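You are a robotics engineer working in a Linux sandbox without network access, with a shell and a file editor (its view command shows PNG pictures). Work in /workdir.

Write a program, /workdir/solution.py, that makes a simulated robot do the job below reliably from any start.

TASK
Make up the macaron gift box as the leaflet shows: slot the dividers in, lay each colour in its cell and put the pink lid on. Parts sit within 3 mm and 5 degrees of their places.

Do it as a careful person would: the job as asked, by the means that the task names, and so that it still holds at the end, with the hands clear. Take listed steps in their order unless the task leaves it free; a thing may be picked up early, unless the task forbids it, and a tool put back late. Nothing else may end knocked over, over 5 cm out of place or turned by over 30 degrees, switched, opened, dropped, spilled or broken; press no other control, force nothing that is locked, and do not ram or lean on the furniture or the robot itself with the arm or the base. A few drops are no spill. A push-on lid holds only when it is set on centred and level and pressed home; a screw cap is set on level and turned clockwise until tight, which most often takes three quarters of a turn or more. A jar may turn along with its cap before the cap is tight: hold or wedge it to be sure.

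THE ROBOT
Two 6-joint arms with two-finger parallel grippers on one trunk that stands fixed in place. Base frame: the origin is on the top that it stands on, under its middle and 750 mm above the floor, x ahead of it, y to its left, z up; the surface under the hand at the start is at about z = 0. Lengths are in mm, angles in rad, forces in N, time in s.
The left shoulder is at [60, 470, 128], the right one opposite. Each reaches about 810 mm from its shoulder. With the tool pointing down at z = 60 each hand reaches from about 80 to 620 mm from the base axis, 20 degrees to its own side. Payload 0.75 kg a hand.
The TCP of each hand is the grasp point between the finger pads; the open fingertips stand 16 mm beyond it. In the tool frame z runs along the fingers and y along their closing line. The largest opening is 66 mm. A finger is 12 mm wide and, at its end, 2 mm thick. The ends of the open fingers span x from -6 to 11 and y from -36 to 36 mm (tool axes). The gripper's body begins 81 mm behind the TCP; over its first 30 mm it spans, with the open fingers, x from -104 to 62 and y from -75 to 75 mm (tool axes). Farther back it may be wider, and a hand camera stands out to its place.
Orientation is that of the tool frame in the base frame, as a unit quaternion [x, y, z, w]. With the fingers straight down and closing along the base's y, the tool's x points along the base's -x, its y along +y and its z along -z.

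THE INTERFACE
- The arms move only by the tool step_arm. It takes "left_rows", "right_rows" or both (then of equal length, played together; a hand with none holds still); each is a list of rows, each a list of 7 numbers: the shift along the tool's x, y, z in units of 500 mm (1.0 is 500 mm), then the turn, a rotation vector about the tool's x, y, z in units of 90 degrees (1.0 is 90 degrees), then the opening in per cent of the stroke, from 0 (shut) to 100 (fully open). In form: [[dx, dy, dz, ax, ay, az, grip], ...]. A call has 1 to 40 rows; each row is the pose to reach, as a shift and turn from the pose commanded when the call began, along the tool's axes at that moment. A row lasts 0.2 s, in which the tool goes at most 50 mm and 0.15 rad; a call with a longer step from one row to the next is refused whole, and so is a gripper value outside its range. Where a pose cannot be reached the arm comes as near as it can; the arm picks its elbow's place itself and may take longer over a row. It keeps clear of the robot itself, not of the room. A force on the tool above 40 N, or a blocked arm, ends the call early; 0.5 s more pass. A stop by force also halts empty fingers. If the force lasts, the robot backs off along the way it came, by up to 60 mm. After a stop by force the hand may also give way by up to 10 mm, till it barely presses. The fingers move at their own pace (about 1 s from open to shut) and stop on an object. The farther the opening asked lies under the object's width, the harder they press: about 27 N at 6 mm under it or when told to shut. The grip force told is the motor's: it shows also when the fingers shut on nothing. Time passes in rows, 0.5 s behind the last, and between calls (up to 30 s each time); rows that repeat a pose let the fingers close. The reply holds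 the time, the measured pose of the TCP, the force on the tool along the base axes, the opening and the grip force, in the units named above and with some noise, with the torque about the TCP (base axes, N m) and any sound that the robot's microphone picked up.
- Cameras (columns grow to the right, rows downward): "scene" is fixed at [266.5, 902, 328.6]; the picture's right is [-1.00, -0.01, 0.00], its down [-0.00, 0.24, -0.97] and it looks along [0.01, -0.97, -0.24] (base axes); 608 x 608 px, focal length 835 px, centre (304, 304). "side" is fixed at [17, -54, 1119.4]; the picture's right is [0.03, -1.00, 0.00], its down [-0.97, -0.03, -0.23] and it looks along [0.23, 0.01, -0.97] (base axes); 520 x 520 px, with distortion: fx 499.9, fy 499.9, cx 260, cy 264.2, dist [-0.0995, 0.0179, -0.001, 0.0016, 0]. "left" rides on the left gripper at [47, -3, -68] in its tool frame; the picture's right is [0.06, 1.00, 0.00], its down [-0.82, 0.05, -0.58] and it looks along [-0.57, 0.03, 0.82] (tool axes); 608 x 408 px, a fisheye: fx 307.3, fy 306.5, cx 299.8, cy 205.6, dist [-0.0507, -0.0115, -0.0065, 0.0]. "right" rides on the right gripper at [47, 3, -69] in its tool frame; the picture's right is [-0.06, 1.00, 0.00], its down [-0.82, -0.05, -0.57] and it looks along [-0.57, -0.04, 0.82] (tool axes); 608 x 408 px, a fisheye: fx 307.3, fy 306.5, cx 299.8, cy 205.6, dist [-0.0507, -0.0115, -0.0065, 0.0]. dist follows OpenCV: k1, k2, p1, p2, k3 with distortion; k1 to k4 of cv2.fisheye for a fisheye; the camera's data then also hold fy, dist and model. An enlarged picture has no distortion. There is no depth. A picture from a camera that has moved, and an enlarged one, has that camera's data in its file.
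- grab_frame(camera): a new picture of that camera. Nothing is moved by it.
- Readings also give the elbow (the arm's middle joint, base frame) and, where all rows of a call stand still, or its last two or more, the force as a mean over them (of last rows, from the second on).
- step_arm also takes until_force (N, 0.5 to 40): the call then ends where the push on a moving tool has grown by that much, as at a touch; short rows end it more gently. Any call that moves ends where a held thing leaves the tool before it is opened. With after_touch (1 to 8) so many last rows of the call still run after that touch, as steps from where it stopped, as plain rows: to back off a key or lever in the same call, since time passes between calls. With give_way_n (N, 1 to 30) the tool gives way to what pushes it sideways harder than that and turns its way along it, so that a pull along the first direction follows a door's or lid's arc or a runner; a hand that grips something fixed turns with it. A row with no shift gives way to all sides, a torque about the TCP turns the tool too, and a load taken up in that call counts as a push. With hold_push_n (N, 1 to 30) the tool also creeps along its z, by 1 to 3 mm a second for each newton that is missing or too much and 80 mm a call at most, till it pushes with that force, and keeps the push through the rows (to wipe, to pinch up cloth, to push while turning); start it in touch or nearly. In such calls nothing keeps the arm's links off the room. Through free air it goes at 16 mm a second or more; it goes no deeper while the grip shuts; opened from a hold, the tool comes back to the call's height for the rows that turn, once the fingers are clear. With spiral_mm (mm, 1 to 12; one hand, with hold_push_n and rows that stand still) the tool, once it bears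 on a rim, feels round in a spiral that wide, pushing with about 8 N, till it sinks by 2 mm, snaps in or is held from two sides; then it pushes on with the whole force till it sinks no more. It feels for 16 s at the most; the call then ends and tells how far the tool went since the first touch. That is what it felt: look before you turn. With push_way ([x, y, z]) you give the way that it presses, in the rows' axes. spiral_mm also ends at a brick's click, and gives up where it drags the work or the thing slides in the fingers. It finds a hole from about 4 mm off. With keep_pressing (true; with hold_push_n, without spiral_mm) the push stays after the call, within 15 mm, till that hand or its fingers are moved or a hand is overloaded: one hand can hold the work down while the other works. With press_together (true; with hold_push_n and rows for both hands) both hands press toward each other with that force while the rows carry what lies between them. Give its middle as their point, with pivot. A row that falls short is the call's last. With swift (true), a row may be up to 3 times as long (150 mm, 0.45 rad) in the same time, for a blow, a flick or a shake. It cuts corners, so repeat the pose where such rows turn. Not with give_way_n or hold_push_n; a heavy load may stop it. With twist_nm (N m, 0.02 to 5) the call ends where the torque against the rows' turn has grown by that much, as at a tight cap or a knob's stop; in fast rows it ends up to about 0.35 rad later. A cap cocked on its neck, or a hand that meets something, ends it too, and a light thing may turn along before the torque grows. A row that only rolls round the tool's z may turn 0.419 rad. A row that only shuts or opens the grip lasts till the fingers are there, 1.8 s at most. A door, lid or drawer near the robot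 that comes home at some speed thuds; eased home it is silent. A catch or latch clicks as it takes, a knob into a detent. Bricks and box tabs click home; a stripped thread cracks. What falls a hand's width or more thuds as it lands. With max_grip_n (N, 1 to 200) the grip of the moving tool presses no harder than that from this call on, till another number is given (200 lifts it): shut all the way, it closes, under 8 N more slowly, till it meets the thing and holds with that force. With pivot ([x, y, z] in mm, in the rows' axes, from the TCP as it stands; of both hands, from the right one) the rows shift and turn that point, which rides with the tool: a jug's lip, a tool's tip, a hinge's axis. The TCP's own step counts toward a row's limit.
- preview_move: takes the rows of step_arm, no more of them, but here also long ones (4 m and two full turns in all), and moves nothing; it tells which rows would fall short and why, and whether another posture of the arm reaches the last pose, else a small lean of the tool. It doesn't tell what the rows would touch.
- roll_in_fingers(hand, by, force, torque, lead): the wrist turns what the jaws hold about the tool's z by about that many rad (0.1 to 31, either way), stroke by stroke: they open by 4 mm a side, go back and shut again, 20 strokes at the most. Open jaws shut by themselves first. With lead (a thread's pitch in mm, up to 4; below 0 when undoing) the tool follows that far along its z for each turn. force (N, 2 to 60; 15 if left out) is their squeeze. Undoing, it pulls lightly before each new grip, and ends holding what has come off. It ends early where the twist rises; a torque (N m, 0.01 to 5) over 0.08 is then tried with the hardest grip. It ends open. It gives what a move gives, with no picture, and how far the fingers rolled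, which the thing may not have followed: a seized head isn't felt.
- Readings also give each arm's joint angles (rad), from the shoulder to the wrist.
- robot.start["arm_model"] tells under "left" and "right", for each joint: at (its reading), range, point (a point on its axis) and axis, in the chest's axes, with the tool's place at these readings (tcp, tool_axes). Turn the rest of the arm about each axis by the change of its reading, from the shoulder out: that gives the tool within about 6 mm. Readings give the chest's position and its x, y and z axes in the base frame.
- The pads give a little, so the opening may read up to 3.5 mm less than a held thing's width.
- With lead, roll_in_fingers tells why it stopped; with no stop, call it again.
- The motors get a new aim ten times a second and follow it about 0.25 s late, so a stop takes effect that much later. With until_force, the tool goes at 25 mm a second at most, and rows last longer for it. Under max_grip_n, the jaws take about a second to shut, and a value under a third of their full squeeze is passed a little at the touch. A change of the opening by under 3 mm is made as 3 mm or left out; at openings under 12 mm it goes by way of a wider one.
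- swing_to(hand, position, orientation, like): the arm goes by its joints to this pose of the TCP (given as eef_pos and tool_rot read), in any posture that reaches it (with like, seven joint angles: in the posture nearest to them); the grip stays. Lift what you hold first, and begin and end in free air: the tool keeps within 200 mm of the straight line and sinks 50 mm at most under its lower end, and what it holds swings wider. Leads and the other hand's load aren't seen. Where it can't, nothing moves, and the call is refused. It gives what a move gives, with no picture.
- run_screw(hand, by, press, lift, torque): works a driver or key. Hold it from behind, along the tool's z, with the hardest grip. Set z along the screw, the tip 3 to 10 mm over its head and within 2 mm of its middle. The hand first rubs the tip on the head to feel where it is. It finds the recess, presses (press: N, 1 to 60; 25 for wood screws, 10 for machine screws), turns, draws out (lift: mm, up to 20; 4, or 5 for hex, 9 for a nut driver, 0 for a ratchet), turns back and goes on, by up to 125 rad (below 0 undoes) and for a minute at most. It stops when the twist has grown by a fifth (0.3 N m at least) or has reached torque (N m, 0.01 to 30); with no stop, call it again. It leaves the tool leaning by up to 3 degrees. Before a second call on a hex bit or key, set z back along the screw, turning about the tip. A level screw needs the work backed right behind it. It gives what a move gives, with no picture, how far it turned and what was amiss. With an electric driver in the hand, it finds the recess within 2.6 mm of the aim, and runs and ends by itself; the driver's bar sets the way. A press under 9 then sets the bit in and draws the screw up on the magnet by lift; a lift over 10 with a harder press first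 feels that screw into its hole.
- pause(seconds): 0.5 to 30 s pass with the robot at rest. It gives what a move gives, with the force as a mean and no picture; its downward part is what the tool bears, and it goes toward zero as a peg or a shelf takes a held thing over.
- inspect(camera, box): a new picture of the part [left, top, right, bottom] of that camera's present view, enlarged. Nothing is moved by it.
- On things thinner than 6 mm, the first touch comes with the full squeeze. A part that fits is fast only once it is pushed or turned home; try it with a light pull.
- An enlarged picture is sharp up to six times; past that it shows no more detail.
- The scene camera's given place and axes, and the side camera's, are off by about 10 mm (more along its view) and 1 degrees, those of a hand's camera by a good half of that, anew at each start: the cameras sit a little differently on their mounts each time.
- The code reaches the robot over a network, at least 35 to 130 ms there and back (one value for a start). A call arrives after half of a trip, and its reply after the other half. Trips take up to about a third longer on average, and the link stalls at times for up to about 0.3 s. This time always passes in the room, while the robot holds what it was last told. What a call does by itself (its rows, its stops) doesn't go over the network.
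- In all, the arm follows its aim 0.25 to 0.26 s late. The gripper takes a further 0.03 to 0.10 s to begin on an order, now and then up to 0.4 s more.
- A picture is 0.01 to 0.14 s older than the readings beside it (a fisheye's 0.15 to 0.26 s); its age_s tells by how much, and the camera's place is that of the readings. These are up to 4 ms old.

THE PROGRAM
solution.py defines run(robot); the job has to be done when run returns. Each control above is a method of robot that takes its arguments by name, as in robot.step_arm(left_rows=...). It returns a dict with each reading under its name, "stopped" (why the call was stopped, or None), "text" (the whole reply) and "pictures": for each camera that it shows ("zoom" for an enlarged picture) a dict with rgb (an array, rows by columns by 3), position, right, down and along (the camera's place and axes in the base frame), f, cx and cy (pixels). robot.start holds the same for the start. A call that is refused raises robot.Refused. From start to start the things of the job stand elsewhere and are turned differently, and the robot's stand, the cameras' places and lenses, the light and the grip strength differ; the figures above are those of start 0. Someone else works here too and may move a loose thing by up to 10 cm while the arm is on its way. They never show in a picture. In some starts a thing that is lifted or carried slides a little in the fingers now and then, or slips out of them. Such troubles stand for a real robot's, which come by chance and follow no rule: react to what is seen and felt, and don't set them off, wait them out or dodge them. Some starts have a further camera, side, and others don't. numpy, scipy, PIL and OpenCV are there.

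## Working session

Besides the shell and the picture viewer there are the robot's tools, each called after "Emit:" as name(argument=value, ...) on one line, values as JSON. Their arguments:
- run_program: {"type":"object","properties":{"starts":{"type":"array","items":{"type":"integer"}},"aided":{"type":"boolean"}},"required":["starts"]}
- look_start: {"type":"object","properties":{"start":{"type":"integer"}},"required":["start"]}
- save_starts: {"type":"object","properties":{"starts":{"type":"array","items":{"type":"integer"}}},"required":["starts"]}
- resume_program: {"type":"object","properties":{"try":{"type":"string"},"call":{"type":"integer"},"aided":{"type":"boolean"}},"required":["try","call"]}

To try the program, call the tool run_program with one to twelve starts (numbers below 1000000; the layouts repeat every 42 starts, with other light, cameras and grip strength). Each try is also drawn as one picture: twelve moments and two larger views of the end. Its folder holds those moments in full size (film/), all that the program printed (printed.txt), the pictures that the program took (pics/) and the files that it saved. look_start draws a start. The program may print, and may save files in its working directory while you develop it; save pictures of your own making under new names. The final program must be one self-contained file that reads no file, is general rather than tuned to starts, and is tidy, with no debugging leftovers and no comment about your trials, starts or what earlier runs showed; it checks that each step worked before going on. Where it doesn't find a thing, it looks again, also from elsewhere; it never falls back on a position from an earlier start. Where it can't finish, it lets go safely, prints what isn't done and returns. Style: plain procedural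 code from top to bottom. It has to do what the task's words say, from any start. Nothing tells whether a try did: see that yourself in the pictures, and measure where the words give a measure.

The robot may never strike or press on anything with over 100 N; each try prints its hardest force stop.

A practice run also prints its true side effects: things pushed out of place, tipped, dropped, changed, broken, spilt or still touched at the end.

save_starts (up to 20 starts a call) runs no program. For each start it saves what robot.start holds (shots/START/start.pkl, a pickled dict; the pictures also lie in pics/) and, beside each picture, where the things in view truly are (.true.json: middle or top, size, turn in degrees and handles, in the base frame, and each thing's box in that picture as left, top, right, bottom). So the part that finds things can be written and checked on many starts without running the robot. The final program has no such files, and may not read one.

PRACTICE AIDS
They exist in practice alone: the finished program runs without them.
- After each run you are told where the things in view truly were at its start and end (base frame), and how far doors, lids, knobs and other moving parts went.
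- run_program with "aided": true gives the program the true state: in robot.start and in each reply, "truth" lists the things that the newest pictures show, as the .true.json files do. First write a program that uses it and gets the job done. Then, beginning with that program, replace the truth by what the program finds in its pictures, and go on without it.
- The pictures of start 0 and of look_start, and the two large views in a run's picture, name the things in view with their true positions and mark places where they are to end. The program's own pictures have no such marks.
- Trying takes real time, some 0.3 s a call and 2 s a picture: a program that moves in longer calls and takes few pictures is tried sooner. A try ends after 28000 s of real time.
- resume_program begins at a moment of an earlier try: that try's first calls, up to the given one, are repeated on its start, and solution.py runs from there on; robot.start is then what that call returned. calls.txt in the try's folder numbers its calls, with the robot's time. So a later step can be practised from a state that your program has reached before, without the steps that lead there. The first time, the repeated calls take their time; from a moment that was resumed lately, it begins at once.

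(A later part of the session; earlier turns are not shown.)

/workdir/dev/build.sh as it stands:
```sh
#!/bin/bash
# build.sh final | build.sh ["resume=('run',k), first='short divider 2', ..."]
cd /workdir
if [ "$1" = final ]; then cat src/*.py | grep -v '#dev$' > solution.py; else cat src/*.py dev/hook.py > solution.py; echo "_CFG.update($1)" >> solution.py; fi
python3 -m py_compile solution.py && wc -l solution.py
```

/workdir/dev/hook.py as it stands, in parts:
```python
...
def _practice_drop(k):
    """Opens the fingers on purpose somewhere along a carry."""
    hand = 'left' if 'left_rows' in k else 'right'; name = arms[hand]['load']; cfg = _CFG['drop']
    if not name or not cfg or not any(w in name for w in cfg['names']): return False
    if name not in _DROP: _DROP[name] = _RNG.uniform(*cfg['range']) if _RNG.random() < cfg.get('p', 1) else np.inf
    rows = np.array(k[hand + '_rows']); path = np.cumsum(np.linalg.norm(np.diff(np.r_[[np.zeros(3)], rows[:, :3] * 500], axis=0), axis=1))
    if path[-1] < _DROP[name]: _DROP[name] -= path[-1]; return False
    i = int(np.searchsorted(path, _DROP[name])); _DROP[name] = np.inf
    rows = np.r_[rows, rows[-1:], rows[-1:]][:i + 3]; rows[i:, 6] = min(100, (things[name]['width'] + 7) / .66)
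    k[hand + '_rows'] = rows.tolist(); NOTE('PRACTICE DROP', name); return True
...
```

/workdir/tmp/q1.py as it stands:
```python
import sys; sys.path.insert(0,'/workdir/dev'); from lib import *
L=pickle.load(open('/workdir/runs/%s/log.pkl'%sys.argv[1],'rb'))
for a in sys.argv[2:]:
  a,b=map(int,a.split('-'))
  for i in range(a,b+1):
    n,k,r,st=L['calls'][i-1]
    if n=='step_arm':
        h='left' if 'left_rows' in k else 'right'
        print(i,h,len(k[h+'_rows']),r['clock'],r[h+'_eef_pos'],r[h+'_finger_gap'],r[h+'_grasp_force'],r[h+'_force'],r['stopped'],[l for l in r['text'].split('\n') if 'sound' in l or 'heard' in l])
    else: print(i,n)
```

View /workdir/runs/022_start21/film.png

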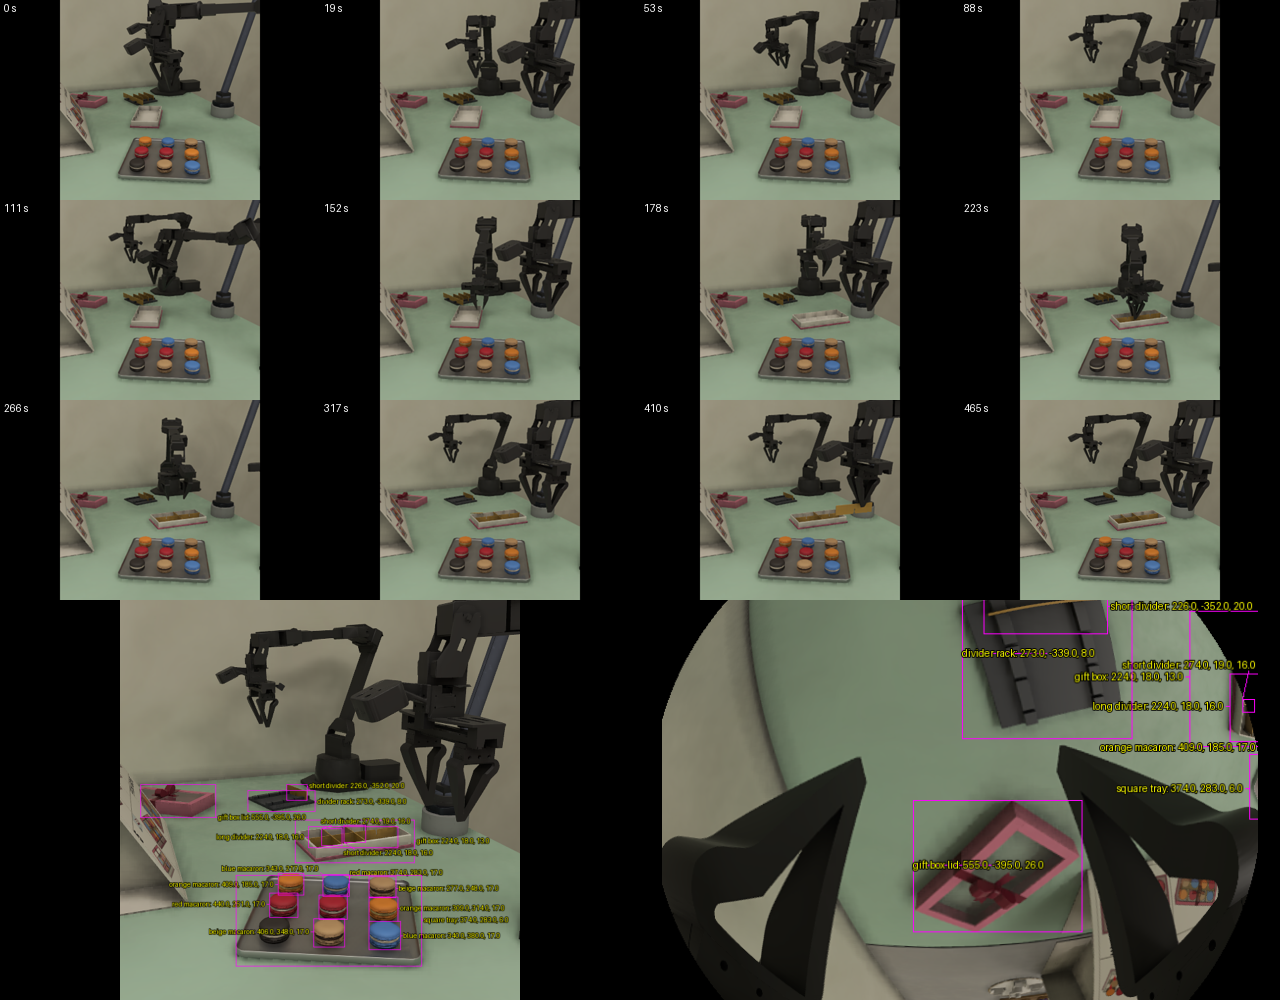

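```bash
cd /workdir && cat tmp/q2.py; python3 tmp/q2.py 3 430 022_start21:4,7,9,19,24,26; python3 tmp/q1.py 022_start21 10-40 | cut -c1-120
```

```text
import sys; sys.path.insert(0,'/workdir/dev'); from show import *
ims=[]
for a in sys.argv[3:]:
    run,ks=a.split(':'); L=log(run)
    for k in map(int,ks.split(',')):
        F=[f for f in L['fits'] if f[0]==k]; p=pic(L,k)
        f=F[-1] if F else None
        im=draw(p,*f[1:]) if f else p['rgb'][...,::-1].copy(); cv2.putText(im,run[-7:]+' '+str(k),(4,36),0,.6,(0,255,255),2); ims.append(im)
sheet(ims,int(sys.argv[1]),size=int(sys.argv[2]))
10 right 3 342.9 [280.6, -108.6, 26.3] 31.0 0.1 [-1.5, -3.5, 0.1] None []
11 right 2 343.9 [279.8, -108.7, 26.1] 31.0 0.0 [2.8, 2.5, -1.5] None []
12 right 2 344.9 [279.0, -109.0, 26.1] 31.0 0.0 [1.9, 2.8, -2.0] None []
13 right 2 345.9 [278.9, -110.2, 25.8] 31.0 0.1 [2.0, 1.6, -1.3] None []
14 right 5 347.5 [279.7, -107.1, 18.1] 31.0 0.0 [-1.0, -2.1, 1.1] None []
15 right 3 349.3 [279.0, -105.5, 17.6] 22.5 8.6 [-0.7, -1.6, 0.2] None []
16 right 1 350.0 [279.0, -105.4, 17.6] 22.5 7.9 [-1.0, -1.4, 0.3] None []
17 right 7 352.1 [277.9, -111.6, 36.7] 22.5 8.2 [-0.2, 0.8, -1.0] None []
18 right 8 354.4 [278.3, -112.4, 88.5] 22.5 8.4 [0.7, 1.2, -2.2] None []
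19 grab_frame
20 right 2 355.9 [277.4, -112.9, 98.8] 22.5 7.6 [0.1, -0.3, -1.8] None []
21 right 40 365.1 [307.9, -123.4, 101.1] 22.5 7.8 [0.0, 0.0, 1.2] None []
22 right 17 369.3 [319.4, -125.7, 108.1] 22.5 8.0 [1.6, 1.1, -0.2] None []
23 left 20 374.1 [265.1, -78.2, 156.2] 66.0 0.0 [-1.5, 3.4, 0.7] None []
24 grab_frame
25 left 3 375.5 [272.1, -103.4, 131.2] 13.7 0.0 [-1.2, 6.0, -0.8] None []
26 grab_frame
27 left 5 377.4 [275.8, -118.5, 120.9] 13.7 0.0 [-1.9, 5.1, -0.7] None []
28 left 2 378.4 [276.0, -119.5, 120.6] 13.7 0.1 [-1.2, 4.6, -0.7] None []
29 left 2 379.3 [275.0, -119.1, 119.3] 13.7 0.0 [-0.5, 0.3, 1.6] None []
30 left 2 380.3 [274.8, -118.8, 119.0] 13.7 0.0 [-0.2, 1.6, 0.4] None []
31 left 2 381.3 [274.2, -119.2, 118.4] 13.7 0.1 [0.2, 1.5, 0.4] None []
32 left 2 382.3 [274.1, -119.2, 118.2] 13.7 0.0 [0.8, 0.1, 1.4] None []
33 left 2 383.3 [274.0, -119.2, 116.8] 13.7 0.0 [-1.0, 1.5, 1.3] None []
34 left 3 384.6 [273.7, -119.5, 116.3] 0.8 32.6 [0.4, 0.4, 1.0] None []
35 left 1 385.4 [274.0, -119.5, 116.2] 0.8 32.6 [-0.5, 1.0, 2.3] None []
36 right 3 386.8 [320.0, -127.5, 107.7] 35.5 0.0 [1.0, 1.1, -0.3] None []
37 right 1 387.6 [320.0, -127.6, 107.7] 35.5 0.1 [1.8, 0.5, -0.6] None []
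38 right 5 389.1 [324.3, -145.0, 126.4] 35.5 0.1 [-0.7, -0.7, -2.0] None []
39 right 40 398.3 [294.0, -425.9, 205.3] 66.0 0.0 [-0.2, 0.2, -0.8] None []
40 left 26 404.4 [221.3, 53.1, 190.3] 0.8 33.1 [-0.6, 0.4, -1.9] None []
```

View /workdir/tmp/a.png

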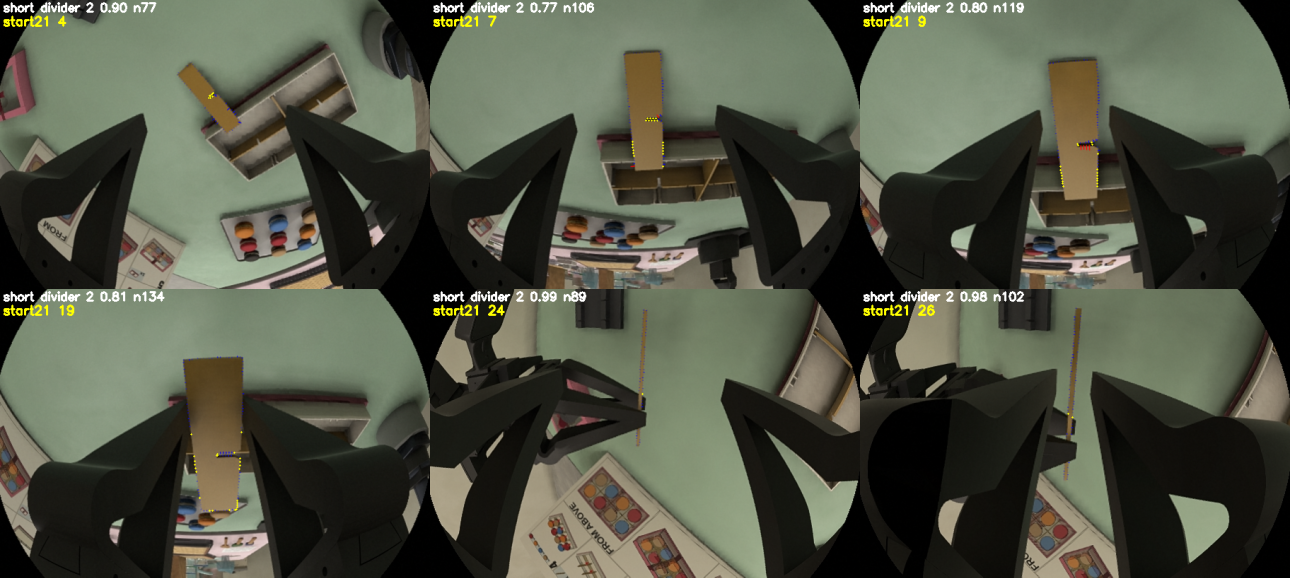

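```bash
cd /workdir && sed -i "s/_RNG.uniform(\*cfg\['range'\])/_RNG.uniform(*cfg['range'][_RNG.integers(len(cfg['range']))])/" dev/hook.py && dev/build.sh "last='short divider 3', tries=3, drop=dict(names=['divider'], range=[(15,70),(70,300),(300,470)])"
```

```text
1789 solution.py
```

Emit:
run_program(starts=[1,2,3,4])

```text
start 1: the program ran to its end; ended at 406 s after 155 calls; force stops 0; side effects: none; picture: runs/023_start1/film.png
truly, at the start (base frame, mm): gift box middle [445.0, -43.0, 13.0], turned 111.0 degrees; long divider middle [316.0, -350.0, 20.0], turned -80.0 degrees; short divider middle [221.0, -367.0, 20.0], turned -80.0 degrees; short divider middle [253.0, -362.0, 20.0], turned -80.0 degrees; short divider middle [284.0, -356.0, 20.0], turned -80.0 degrees; red macaron middle [303.0, 245.0, 17.0], turned -95.0 degrees; orange macaron middle [370.0, 167.0, 17.0], turned -58.0 degrees; blue macaron middle [237.0, 324.0, 17.0], turned -21.0 degrees; beige macaron middle [225.0, 178.0, 17.0], turned 16.0 degrees; blue macaron middle [298.0, 173.0, 17.0], turned -84.0 degrees; beige macaron middle [309.0, 318.0, 17.0], turned -47.0 degrees; red macaron middle [376.0, 240.0, 17.0], turned -10.0 degrees; orange macaron middle [231.0, 251.0, 17.0], turned 27.0 degrees; gift box lid middle [450.0, -351.0, 26.0], turned -80.0 degrees; square tray middle [303.0, 245.0, 6.0], turned -95.0 degrees; black macaron middle [382.0, 312.0, 17.0], turned -95.0 degrees
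truly, at the end (base frame, mm): gift box middle [214.0, 11.0, 13.0], turned -180.0 degrees; long divider middle [217.0, 10.0, 27.0], turned 0.0 degrees; short divider middle [221.0, -367.0, 20.0], turned -80.0 degrees; short divider middle [253.0, -362.0, 20.0], turned -80.0 degrees; short divider middle [284.0, -356.0, 20.0], turned -80.0 degrees; red macaron middle [303.0, 245.0, 17.0], turned -95.0 degrees; orange macaron middle [370.0, 167.0, 17.0], turned -58.0 degrees; blue macaron middle [237.0, 324.0, 17.0], turned -21.0 degrees; beige macaron middle [225.0, 178.0, 17.0], turned 16.0 degrees; blue macaron middle [298.0, 173.0, 17.0], turned -84.0 degrees; beige macaron middle [309.0, 318.0, 17.0], turned -47.0 degrees; red macaron middle [376.0, 240.0, 17.0], turned -10.0 degrees; orange macaron middle [231.0, 251.0, 17.0], turned 27.0 degrees; gift box lid middle [450.0, -351.0, 26.0], turned -80.0 degrees; divider rack middle [268.0, -359.0, 8.0], turned -80.0 degrees; black macaron middle [382.0, 312.0, 17.0], turned -95.0 degrees
Trouble: the long divider slipped out of the fingers.
Trouble: the long divider is not to be seen in the fingers.
Trouble: the long divider is not to be seen in the fingers.
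Not done: the long divider, the short divider 1, the short divider 2, the short divider 3, the blue macaron 1, the beige macaron 1, the red macaron 1, the orange macaron 1, the red macaron 2, the orange macaron 2, the blue macaron 2, the beige macaron 2, the last look at the blue macaron 1, the last look at the beige macaron 1, the last look at the red macaron 1, the last look at the orange macaron 1, the last look at the red macaron 2, the last look at the orange macaron 2, the last look at the blue macaron 2, the last look at the beige macaron 2, the lid.

start 2: the program ran to its end; ended at 432 s after 176 calls; force stops 0; side effects: none; picture: runs/023_start2/film.png
truly, at the start (base frame, mm): gift box middle [344.0, -16.0, 13.0], turned 180.0 degrees; long divider middle [315.0, -219.0, 20.0], turned -67.0 degrees; short divider middle [227.0, -256.0, 20.0], turned -67.0 degrees; short divider middle [256.0, -243.0, 20.0], turned -67.0 degrees; short divider middle [286.0, -231.0, 20.0], turned -67.0 degrees; red macaron middle [279.0, 275.0, 17.0], turned -76.0 degrees; orange macaron middle [367.0, 222.0, 17.0], turned -39.0 degrees; blue macaron middle [191.0, 328.0, 17.0], turned -2.0 degrees; beige macaron middle [225.0, 187.0, 17.0], turned 35.0 degrees; blue macaron middle [296.0, 204.0, 17.0], turned -65.0 degrees; beige macaron middle [261.0, 346.0, 17.0], turned -28.0 degrees; red macaron middle [350.0, 293.0, 17.0], turned 9.0 degrees; orange macaron middle [208.0, 258.0, 17.0], turned 46.0 degrees; gift box lid middle [479.0, -381.0, 26.0], turned -108.0 degrees; square tray middle [279.0, 275.0, 6.0], turned -76.0 degrees; black macaron middle [332.0, 363.0, 17.0], turned -76.0 degrees
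truly, at the end (base frame, mm): gift box middle [219.0, 7.0, 13.0], turned -179.0 degrees; long divider middle [220.0, 6.0, 16.0], turned -179.0 degrees; short divider middle [228.0, -255.0, 20.0], turned -67.0 degrees; short divider middle [257.0, -243.0, 20.0], turned -67.0 degrees; short divider middle [219.0, 6.0, 16.0], turned 90.0 degrees; red macaron middle [279.0, 275.0, 17.0], turned -76.0 degrees; orange macaron middle [367.0, 222.0, 17.0], turned -39.0 degrees; blue macaron middle [191.0, 328.0, 17.0], turned -2.0 degrees; beige macaron middle [225.0, 187.0, 17.0], turned 35.0 degrees; blue macaron middle [296.0, 204.0, 17.0], turned -65.0 degrees; beige macaron middle [261.0, 346.0, 17.0], turned -28.0 degrees; red macaron middle [350.0, 293.0, 17.0], turned 9.0 degrees; orange macaron middle [208.0, 258.0, 17.0], turned 46.0 degrees; gift box lid middle [479.0, -381.0, 26.0], turned -108.0 degrees; black macaron middle [332.0, 363.0, 17.0], turned -76.0 degrees; square tray middle [279.0, 275.0, 6.0], turned -76.0 degrees
Trouble: the long divider slipped out of the fingers.
Trouble: the short divider 1 slipped out of the fingers.
Trouble: the right hand does not reach its work.
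Trouble: the short divider 1 is out of reach.
Not done: the short divider 1, the short divider 2, the short divider 3, the blue macaron 1, the beige macaron 1, the red macaron 1, the orange macaron 1, the red macaron 2, the orange macaron 2, the blue macaron 2, the beige macaron 2, the last look at the blue macaron 1, the last look at the beige macaron 1, the last look at the red macaron 1, the last look at the orange macaron 1, the last look at the red macaron 2, the last look at the orange macaron 2, the last look at the blue macaron 2, the last look at the beige macaron 2, the lid.

start 3: the program ran to its end; ended at 494 s after 212 calls; force stops 0; side effects: none; picture: runs/023_start3/film.png
truly, at the start (base frame, mm): gift box middle [332.0, -12.0, 13.0], turned -162.0 degrees; long divider middle [363.0, -288.0, 20.0], turned -96.0 degrees; short divider middle [267.0, -278.0, 20.0], turned -96.0 degrees; short divider middle [299.0, -281.0, 20.0], turned -96.0 degrees; short divider middle [331.0, -285.0, 20.0], turned -96.0 degrees; red macaron middle [349.0, 223.0, 17.0], turned -85.0 degrees; orange macaron middle [428.0, 156.0, 17.0], turned -48.0 degrees; blue macaron middle [270.0, 289.0, 17.0], turned -11.0 degrees; beige macaron middle [282.0, 144.0, 17.0], turned 26.0 degrees; blue macaron middle [355.0, 150.0, 17.0], turned -74.0 degrees; beige macaron middle [342.0, 295.0, 17.0], turned -37.0 degrees; red macaron middle [421.0, 229.0, 17.0], turned 0.0 degrees; orange macaron middle [276.0, 216.0, 17.0], turned 37.0 degrees; gift box lid middle [524.0, -379.0, 26.0], turned 161.0 degrees; square tray middle [349.0, 223.0, 6.0], turned -85.0 degrees; black macaron middle [415.0, 302.0, 17.0], turned -85.0 degrees
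truly, at the end (base frame, mm): gift box middle [217.0, 11.0, 13.0], turned -180.0 degrees; long divider middle [218.0, 11.0, 16.0], turned 0.0 degrees; short divider middle [268.0, -278.0, 20.0], turned -96.0 degrees; short divider middle [299.0, -281.0, 20.0], turned -96.0 degrees; short divider middle [330.0, -285.0, 20.0], turned -96.0 degrees; red macaron middle [349.0, 223.0, 17.0], turned -85.0 degrees; orange macaron middle [428.0, 156.0, 17.0], turned -48.0 degrees; blue macaron middle [270.0, 289.0, 17.0], turned -11.0 degrees; beige macaron middle [282.0, 144.0, 17.0], turned 26.0 degrees; blue macaron middle [355.0, 150.0, 17.0], turned -74.0 degrees; beige macaron middle [342.0, 295.0, 17.0], turned -37.0 degrees; red macaron middle [421.0, 229.0, 17.0], turned 0.0 degrees; orange macaron middle [276.0, 216.0, 17.0], turned 37.0 degrees; gift box lid middle [524.0, -379.0, 26.0], turned 161.0 degrees; divider rack middle [315.0, -283.0, 8.0], turned -96.0 degrees; black macaron middle [415.0, 302.0, 17.0], turned -85.0 degrees
Trouble: the long divider slipped out of the fingers.
Trouble: the fingers missed the long divider.
Trouble: the short divider 1 is no longer where it was.
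Trouble: the short divider 1 is no longer where it was.
Trouble: the short divider 1 is no longer where it was.
Not done: the short divider 1, the short divider 2, the short divider 3, the blue macaron 1, the beige macaron 1, the red macaron 1, the orange macaron 1, the red macaron 2, the orange macaron 2, the blue macaron 2, the beige macaron 2, the last look at the blue macaron 1, the last look at the beige macaron 1, the last look at the red macaron 1, the last look at the orange macaron 1, the last look at the red macaron 2, the last look at the orange macaron 2, the last look at the blue macaron 2, the last look at the beige macaron 2, the lid.

start 4: the program ran to its end; ended at 520 s after 233 calls; force stops 0; side effects: none; picture: runs/023_start4/film.png
truly, at the start (base frame, mm): gift box middle [266.0, -76.0, 13.0], turned 4.0 degrees; long divider middle [195.0, -304.0, 20.0], turned -123.0 degrees; short divider middle [114.0, -252.0, 20.0], turned -123.0 degrees; short divider middle [141.0, -269.0, 20.0], turned -123.0 degrees; short divider middle [168.0, -287.0, 20.0], turned -123.0 degrees; red macaron middle [188.0, 229.0, 17.0], turned -95.0 degrees; orange macaron middle [254.0, 150.0, 17.0], turned -58.0 degrees; blue macaron middle [122.0, 309.0, 17.0], turned -21.0 degrees; beige macaron middle [109.0, 163.0, 17.0], turned 16.0 degrees; blue macaron middle [181.0, 157.0, 17.0], turned -84.0 degrees; beige macaron middle [195.0, 302.0, 17.0], turned -47.0 degrees; red macaron middle [261.0, 222.0, 17.0], turned -10.0 degrees; orange macaron middle [116.0, 236.0, 17.0], turned 27.0 degrees; gift box lid middle [433.0, -368.0, 26.0], turned -108.0 degrees; black macaron middle [268.0, 295.0, 17.0], turned -95.0 degrees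; square tray middle [188.0, 229.0, 6.0], turned -95.0 degrees
truly, at the end (base frame, mm): gift box middle [212.0, 4.0, 13.0], turned 0.0 degrees; long divider middle [212.0, 4.0, 16.0], turned 0.0 degrees; short divider middle [113.0, -252.0, 20.0], turned -123.0 degrees; short divider middle [262.0, 4.0, 16.0], turned 90.0 degrees; short divider middle [212.0, 4.0, 16.0], turned -90.0 degrees; red macaron middle [188.0, 229.0, 17.0], turned -95.0 degrees; orange macaron middle [254.0, 150.0, 17.0], turned -58.0 degrees; blue macaron middle [122.0, 309.0, 17.0], turned -21.0 degrees; beige macaron middle [109.0, 163.0, 17.0], turned 16.0 degrees; blue macaron middle [181.0, 157.0, 17.0], turned -84.0 degrees; beige macaron middle [195.0, 302.0, 17.0], turned -47.0 degrees; red macaron middle [261.0, 222.0, 17.0], turned -10.0 degrees; orange macaron middle [116.0, 236.0, 17.0], turned 27.0 degrees; gift box lid middle [433.0, -368.0, 26.0], turned -108.0 degrees; black macaron middle [268.0, 295.0, 17.0], turned -95.0 degrees; divider rack middle [154.0, -278.0, 8.0], turned -123.0 degrees
Trouble: the long divider slipped out of the fingers.
Trouble: the short divider 1 slipped out of the fingers.
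Trouble: the short divider 2 slipped out of the fingers.
Trouble: the right hand does not reach its work.
Trouble: the right hand does not reach its work.
Not done: the short divider 2, the short divider 3, the blue macaron 1, the beige macaron 1, the red macaron 1, the orange macaron 1, the red macaron 2, the orange macaron 2, the blue macaron 2, the beige macaron 2, the last look at the blue macaron 1, the last look at the beige macaron 1, the last look at the red macaron 1, the last look at the orange macaron 1, the last look at the red macaron 2, the last look at the orange macaron 2, the last look at the blue macaron 2, the last look at the beige macaron 2, the lid.
```

```bash
cd /workdir && for s in 1 2 3 4; do echo == $s; sed -n '/PRACTICE/,$p' runs/023_start$s/notes.txt | grep -E "PRACT|recog|TROUB|take|spaces|left at|again|cut|no post" | cut -c1-200; done
```

```text
== 1
[84] PRACTICE DROP long divider
[85] cut short right the held thing left the tool 
[85] TROUBLE the long divider slipped out of the fingers 
[92] recognise long divider 0.83 [ 299.51 -352.58   16.45] [-0.01 -1.   -0.05] 100.0
[94] recognise long divider 0.9 [ 299.07 -351.85   17.51] [-0.01 -1.   -0.07] 100.0
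[94] spaces [-0.78 -0.78 -0.76 -0.76 -0.78 -0.78 -0.76 -0.76 -0.78 -0.78 -0.76 -0.76 -0.78 -0.78 -0.75 -0.75  1.14  2.06  1.36  0.41  6.41  8.74  7.51  5.85  9.59  9.59 11.97 11.59 11.92 12.14 12.1  1
[104] take long divider 22.4 [-0.58 -0.85 -0.77]
[117] take long divider 0.9 [-0.07  0.82 -0.12]
[132] TROUBLE the long divider is not to be seen in the fingers 
[146] TROUBLE the long divider is not to be seen in the fingers 
[149] no posture left [ 285.16 -269.79   74.03] 1.7367754849671315
[149] no posture left [ 285.16 -269.79   44.03] 1.7367754849671315
== 2
[84] PRACTICE DROP long divider
[85] cut short right the held thing left the tool 
[85] TROUBLE the long divider slipped out of the fingers 
[94] recognise long divider 0.99 [258.1    8.11  29.55] [-0.14 -0.    0.99] -180.0
[96] recognise long divider 0.98 [258.05   8.97  29.68] [-0.14 -0.01  0.99] -179.0
[96] spaces [24.2  28.89]
[104] take long divider 1.1 [0.37 0.48 0.26]
[129] left at [-1.36 -0.59]
[143] take short divider 1 1.1 [-1.15  0.4   0.16]
[153] PRACTICE DROP short divider 1
[154] cut short right the held thing left the tool 
[154] TROUBLE the short divider 1 slipped out of the fingers 
[162] recognise short divider 1 0.87 [214.82   8.32   3.17] [ 0.02 -0.59 -0.8 ] 90.0
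[164] recognise short divider 1 0.89 [212.22  10.64   2.87] [ 0.08 -0.6  -0.8 ] 91.0
[164] spaces []
[164] spaces []
[164] TROUBLE the right hand does not reach its work 
[167] recognise short divider 1 0.93 [214.48   8.37   3.23] [ 0.06 -0.59 -0.8 ] 91.0
[169] recognise short divider 1 0.76 [211.62   9.47   3.08] [-0.02 -0.6  -0.8 ] 90.0
[169] spaces [ -9.96  -9.96  -9.08  -9.08 -10.09 -10.09  -8.94  -8.94 -10.23 -10.23  -8.81  -8.81]
[170] cut short left None ht_tool_rot: [0.007, 0.999, -0.032, 0.014]
[171] cut short left None _tool_rot: [0.007, 0.999, -0.032, 0.014]
[171] TROUBLE the short divider 1 is out of reach 
[172] cut short left None ht_tool_rot: [0.007, 0.999, -0.032, 0.014]
== 3
[83] PRACTICE DROP long divider
[84] cut short right the held thing left the tool 
[84] TROUBLE the long divider slipped out of the fingers 
[91] recognise long divider 0.98 [ 345.48 -259.32   22.87] [-0.   -0.75  0.66] 92.0
[93] recognise long divider 0.99 [ 345.16 -258.98   24.29] [-0.01 -0.75  0.66] 92.0
[93] spaces [-0.81 -0.76  4.19  4.38  4.92  4.92  4.71  4.71  5.01  5.01  6.4   6.4   5.09  5.09  7.17  7.17  1.93  2.73 12.82 13.69 -1.27 -1.27 13.6  13.6  -1.26 -1.26 13.51 13.51 -1.18 -1.18 13.42 1
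[104] take long divider 2.7 [-0.46 -1.52  0.14]
[106] TROUBLE the fingers missed the long divider 
[112] recognise long divider 0.9 [ 346.88 -258.72   16.76] [ 0.   -1.    0.01] 83.0
[114] recognise long divider 0.95 [ 347.32 -257.96   16.85] [-0.01 -1.   -0.  ] 83.0
[114] spaces [ 1.42  1.42  1.73  1.73  2.8   4.34  1.79  1.79  9.01 10.92  1.84  1.84 10.91 10.91  1.9   1.9  14.25 14.3   1.96  1.96 18.23 18.23  2.01  2.01 18.16 18.16  2.07  2.07 18.09 18.09  2.13 
[123] take long divider 22.4 [ 0.57  0.59 -0.97]
[141] take long divider 0.8 [ 0.87 -0.01  0.73]
[170] left at [-1.55  0.15]
[177] TROUBLE the short divider 1 is no longer where it was 
[191] TROUBLE the short divider 1 is no longer where it was 
[205] TROUBLE the short divider 1 is no longer where it was 
== 4
[80] PRACTICE DROP long divider
[81] cut short right the held thing left the tool 
[81] TROUBLE the long divider slipped out of the fingers 
[89] recognise long divider 0.97 [ 198.62 -302.19   18.88] [-0.01  0.01  1.  ] 58.0
[91] recognise long divider 0.95 [ 198.25 -301.47   18.75] [-0.02  0.02  1.  ] 57.0
[91] spaces [9.43 8.69]
[99] take long divider 0.9 [-0.06  0.59  0.2 ]
[116] again [19.57 31.67]
[131] left at [-0.73  0.8 ]
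[144] take short divider 1 0.9 [ 0.81 -0.57  0.42]
[145] PRACTICE DROP short divider 1
[146] cut short right the held thing left the tool 
[146] TROUBLE the short divider 1 slipped out of the fingers 
[153] recognise short divider 1 1.0 [ 179.82 -273.21   22.11] [0.02 0.1  0.99] 57.0
[155] recognise short divider 1 1.0 [ 178.13 -272.93   18.69] [0.02 0.15 0.99] 57.0
[155] spaces [15.87  8.29]
[168] take short divider 1 1.2 [-1.53 -0.29 -1.42]
[191] left at [-0.38 -0.01]
[209] take short divider 2 1.2 [ 0.52  0.01 -0.73]
[213] PRACTICE DROP short divider 2
[214] cut short right the held thing left the tool 
[214] TROUBLE the short divider 2 slipped out of the fingers 
[222] recognise short divider 2 0.96 [263.98   2.7    3.68] [-0.04 -0.59 -0.8 ] 89.0
[224] recognise short divider 2 0.78 [262.46   2.11   3.31] [-0.04 -0.6  -0.8 ] 89.0
[224] spaces []
[224] spaces []
[224] TROUBLE the right hand does not reach its work 
[227] recognise short divider 2 0.9 [264.32   2.93   3.41] [-0.03 -0.58 -0.81] 89.0
[229] recognise short divider 2 0.88 [262.2    2.91   2.95] [-0.03 -0.58 -0.81] 89.0
[229] spaces []
[229] spaces []
[229] TROUBLE the right hand does not reach its work 
```

```bash
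cd /workdir && sed -n '/\[117\]/,$p' runs/023_start1/notes.txt | cut -c1-150; sed -n '/\[170\] left/,$p' runs/023_start3/notes.txt | cut -c1-150; python3 tmp/q2.py 4 400 023_start1:94,131,132,146 023_start3:93,114,177,191 023_start2:96,162,164 023_start4:222; python3 - <<'EOF'
import sys; sys.path.insert(0,'/workdir/dev'); from show import *
L=log('023_start2'); print(L['calls'][169][2]['text'][:1500])
EOF
```

```text
[117] take long divider 0.9 [-0.07  0.82 -0.12]
[131] refine left box 0.99 [ 0.16 -0.3   0.26 -0.01 -0.05  0.  ]
[132] watch box 0.98 [ 3.61  0.07 -2.58 -0.16 -0.16 -0.21]
[132] refine right long divider 0.17 [-2.22 -0.1   2.38  0.04  0.36  0.15]
[132] TROUBLE the long divider is not to be seen in the fingers 
[145] refine left box 1.0 [ 0.14 -0.32  0.41 -0.01  0.05  0.04]
[146] watch box 0.97 [ 2.97  0.37 -3.09 -0.15 -0.09 -0.25]
[146] refine right long divider 0.17 [-1.97 -0.03  1.74  0.05  1.08  0.05]
[146] TROUBLE the long divider is not to be seen in the fingers 
[149] no posture left [ 285.16 -269.79   74.03] 1.7367754849671315
[149] no posture left [ 285.16 -269.79   44.03] 1.7367754849671315
[154] cpu 89
[170] left at [-1.55  0.15]
[177] refine right short divider 1 0.53 [0.01 0.33 0.   0.07 0.   0.34]
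[177] TROUBLE the short divider 1 is no longer where it was 
[191] refine right short divider 1 0.51 [ 0.56  0.16  0.   -0.32  0.    0.22]
[191] TROUBLE the short divider 1 is no longer where it was 
[205] refine right short divider 1 0.49 [ 0.53  0.12  0.   -0.11 -0.    0.13]
[205] TROUBLE the short divider 1 is no longer where it was 
[211] cpu 85
clock: 423.2
left_eef_pos: [155.8, -23.9, 83.7]
left_tool_rot: [0.599, 0.682, 0.273, 0.319]
left_force: [-0.9, -5.2, -1.5]
left_ft_torque: [0.04, 0.03, 0.09]
left_finger_gap: 65.6
left_grasp_force: 0.1
left_joint angles: [1.684, 0.618, 0.0, 1.382, -0.885, 1.37, 0.536]
left_elbow: [34.9, 248.9, 338.1]
left hand out of reach, approached as far as the arm can: row 33 (row 33: the arm would meet the robot's body; short by 3.0 mm and 0.07 rad)
right_eef_pos: [302.7, -430.1, 204.6]
right_tool_rot: [0.007, 0.999, -0.032, 0.014]
right_force: [-0.3, -0.5, -0.2]
right_ft_torque: [0.04, 0.0, 0.0]
right_finger_gap: 65.9
right_grasp_force: 0.0
right_joint angles: [0.22, -0.379, 0.0, 2.033, -0.07, 1.477, 0.239]
right_elbow: [5.9, -482.1, 429.1]
left joints allow a turn about the tool's z of: [1.396, -2.443]
chest position: [-0.0, -0.0, 128.1]
chest axes: [[1.0, 0.0, 0.0], [0.0, 1.0, 0.0], [0.0, 0.0, 1.0]]
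```

View /workdir/tmp/a.png

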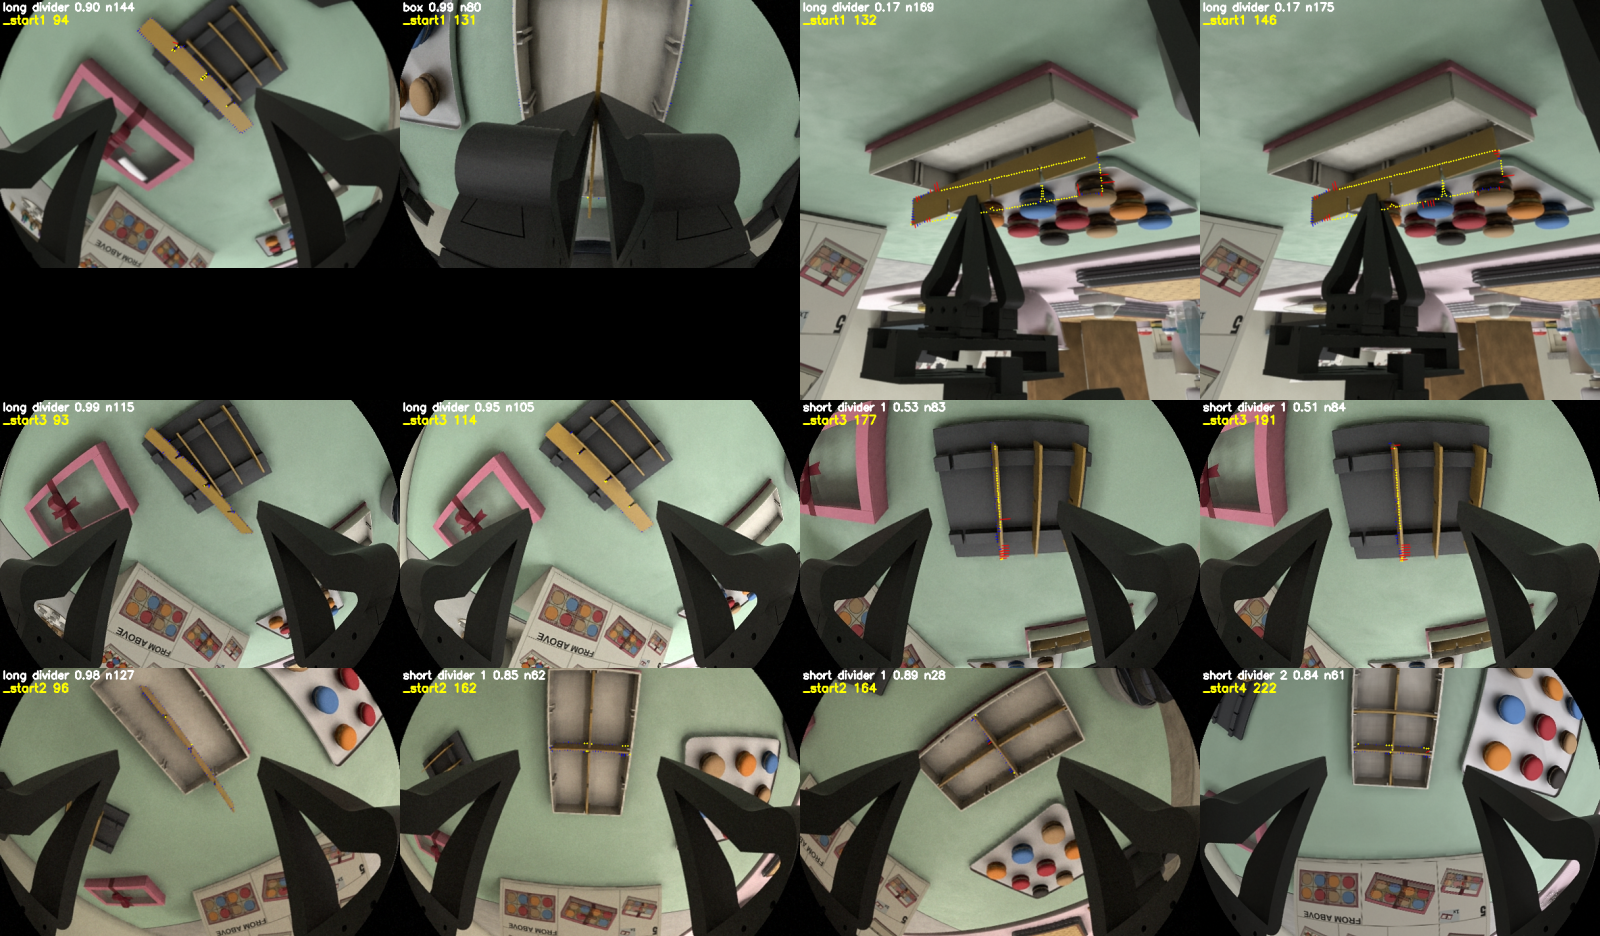

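```bash
cd /workdir && sed -n '/\[94\] sp/,/\[117\]/p' runs/023_start1/notes.txt | cut -c1-110;  sed -n '/\[114\] sp/,/\[170\]/p' runs/023_start3/notes.txt | cut -c1-110; python3 tmp/q1.py 023_start1 104-122 | cut -c1-100; K=$(grep -E "refine (right|left) long" runs/023_start1/notes.txt | sed -E 's/\[([0-9]+)\].*/\1/' | awk '$1>100 && $1<118' | paste -sd,); python3 tmp/q2.py 3 530 023_start1:$K 023_start3:97,99,177
```

```text
[94] spaces [-0.78 -0.78 -0.76 -0.76 -0.78 -0.78 -0.76 -0.76 -0.78 -0.78 -0.76 -0.76 -0.78 -0.78 -0.75 -0.75  
 17.04 18.37 17.71]
[97] refine right long divider 0.97 [-1.48 -1.4   0.22  1.12  0.14  0.93]
[99] refine right long divider 0.97 [-0.21  0.97 -0.02  1.27 -0.06 -0.47]
[104] take long divider 22.4 [-0.58 -0.85 -0.77]
[107] refine right long divider 0.97 [-0.04  1.41  0.02  1.52  0.05 -0.56]
[111] refine left long divider 0.99 [ 1.19 -0.34  0.29  0.58 -1.08 -0.22]
[113] refine left long divider 0.95 [ 1.51  1.19 -0.36  0.82 -0.25  0.12]
[117] take long divider 0.9 [-0.07  0.82 -0.12]
[114] spaces [ 1.42  1.42  1.73  1.73  2.8   4.34  1.79  1.79  9.01 10.92  1.84  1.84 10.91 10.91  1.9   1.9  
 18.02  5.6   3.98]
[117] refine right long divider 0.94 [-0.78 -1.33  1.5  -0.27  0.04  0.45]
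[119] refine right long divider 0.97 [-0.22  0.41 -0.09 -0.2   0.02 -0.08]
[123] take long divider 22.4 [ 0.57  0.59 -0.97]
[126] refine right long divider 0.94 [-0.24  0.27  0.17 -0.01  0.28  0.82]
[130] refine left long divider 0.88 [ 0.35  0.83 -0.44  1.42 -0.62 -0.41]
[132] refine left long divider 0.85 [-3.13 -0.33  1.59 -0.49  1.11  0.13]
[141] take long divider 0.8 [ 0.87 -0.01  0.73]
[155] refine left box 1.0 [ 0.74  0.19  0.59  0.05 -0.05 -0.11]
[156] watch box 0.98 [ 3.14 -4.08 -3.68 -0.52 -0.57  0.05]
[156] refine right long divider 0.88 [ 0.07 -0.18 -3.09 -0.04 -0.74  0.1 ]
[158] refine left box 1.0 [ 0.32 -0.25 -0.14  0.01  0.03 -0.04]
[159] watch box 0.99 [-0.21  0.47  0.21  0.05 -0.03  0.02]
[159] refine right long divider 0.94 [-0.06 -0.1   0.24  0.05  0.05  0.07]
[160] carry [-0.81 -0.26  0.78  0.23  0.04  0.17] 0.8
[161] carry [-0.89  0.47  0.84  0.11 -0.24  0.17] 0.8
[162] refine left box 0.99 [ 5.92 -0.13 -0.09  0.02  0.04  0.02]
[163] watch box 0.88 [-0.05  0.07  0.48 -0.03  0.   -0.07]
[163] refine right long divider 0.73 [ 0.16  0.15 -0.18  0.08 -0.03  0.11]
[164] carry [-0.57  0.87  1.37  0.11  0.06  0.35] 0.8
[165] watch box 0.93 [ 0.77 -0.6   0.04  0.04 -0.01  0.18]
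[165] refine right long divider 0.79 [ 1.88 -0.13 -0.54 -0.05 -0.53  0.54]
[170] watch box 0.88 [0.01 0.1  0.31 0.01 0.05 0.02]
104 right 1 274.3 [292.5, -281.7, 28.2] 22.4 8.5 [0.3, 0.9, 3.8] None []
105 right 7 276.4 [292.7, -281.6, 49.1] 22.4 8.5 [-0.3, -0.1, -3.2] None []
106 right 7 278.6 [292.9, -281.9, 91.7] 22.4 8.3 [-0.6, -0.6, -1.4] None []
107 grab_frame
108 right 2 280.4 [293.0, -281.9, 101.3] 22.4 8.2 [0.0, 0.2, -2.9] None []
109 right 28 287.2 [369.0, -139.2, 111.0] 22.4 8.1 [-2.2, -0.8, -0.5] None []
110 left 20 292.2 [295.5, -68.3, 160.4] 66.0 0.0 [-3.2, 4.3, 0.2] None []
111 grab_frame
112 left 3 293.7 [291.3, -94.1, 134.4] 14.2 0.1 [-1.9, 4.3, -0.6] None []
113 grab_frame
114 left 5 295.7 [291.1, -108.1, 121.8] 14.2 0.1 [-1.6, 4.2, 0.5] None []
115 left 2 296.8 [290.2, -107.3, 117.3] 14.2 0.1 [-1.9, 3.1, -0.4] None []
116 left 3 298.2 [290.4, -108.2, 117.6] 0.9 32.5 [-1.2, 2.8, 0.9] None []
117 left 1 299.1 [290.5, -108.3, 117.6] 0.9 33.2 [-0.9, 1.4, 1.3] None []
118 right 3 300.5 [368.1, -138.8, 110.3] 36.4 0.1 [-1.5, -1.0, 0.3] None []
119 right 1 301.4 [368.0, -138.9, 110.1] 36.4 0.0 [-1.9, -1.8, -0.4] None []
120 right 5 303.1 [365.3, -156.5, 129.1] 36.4 0.1 [3.0, 1.8, -0.7] None []
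121 right 13 306.5 [300.7, -424.9, 207.2] 66.0 0.1 [0.6, 0.7, -1.6] None []
122 left 21 311.6 [211.6, 52.8, 189.8] 0.8 33.3 [1.4, -3.1, -0.2] None []
```

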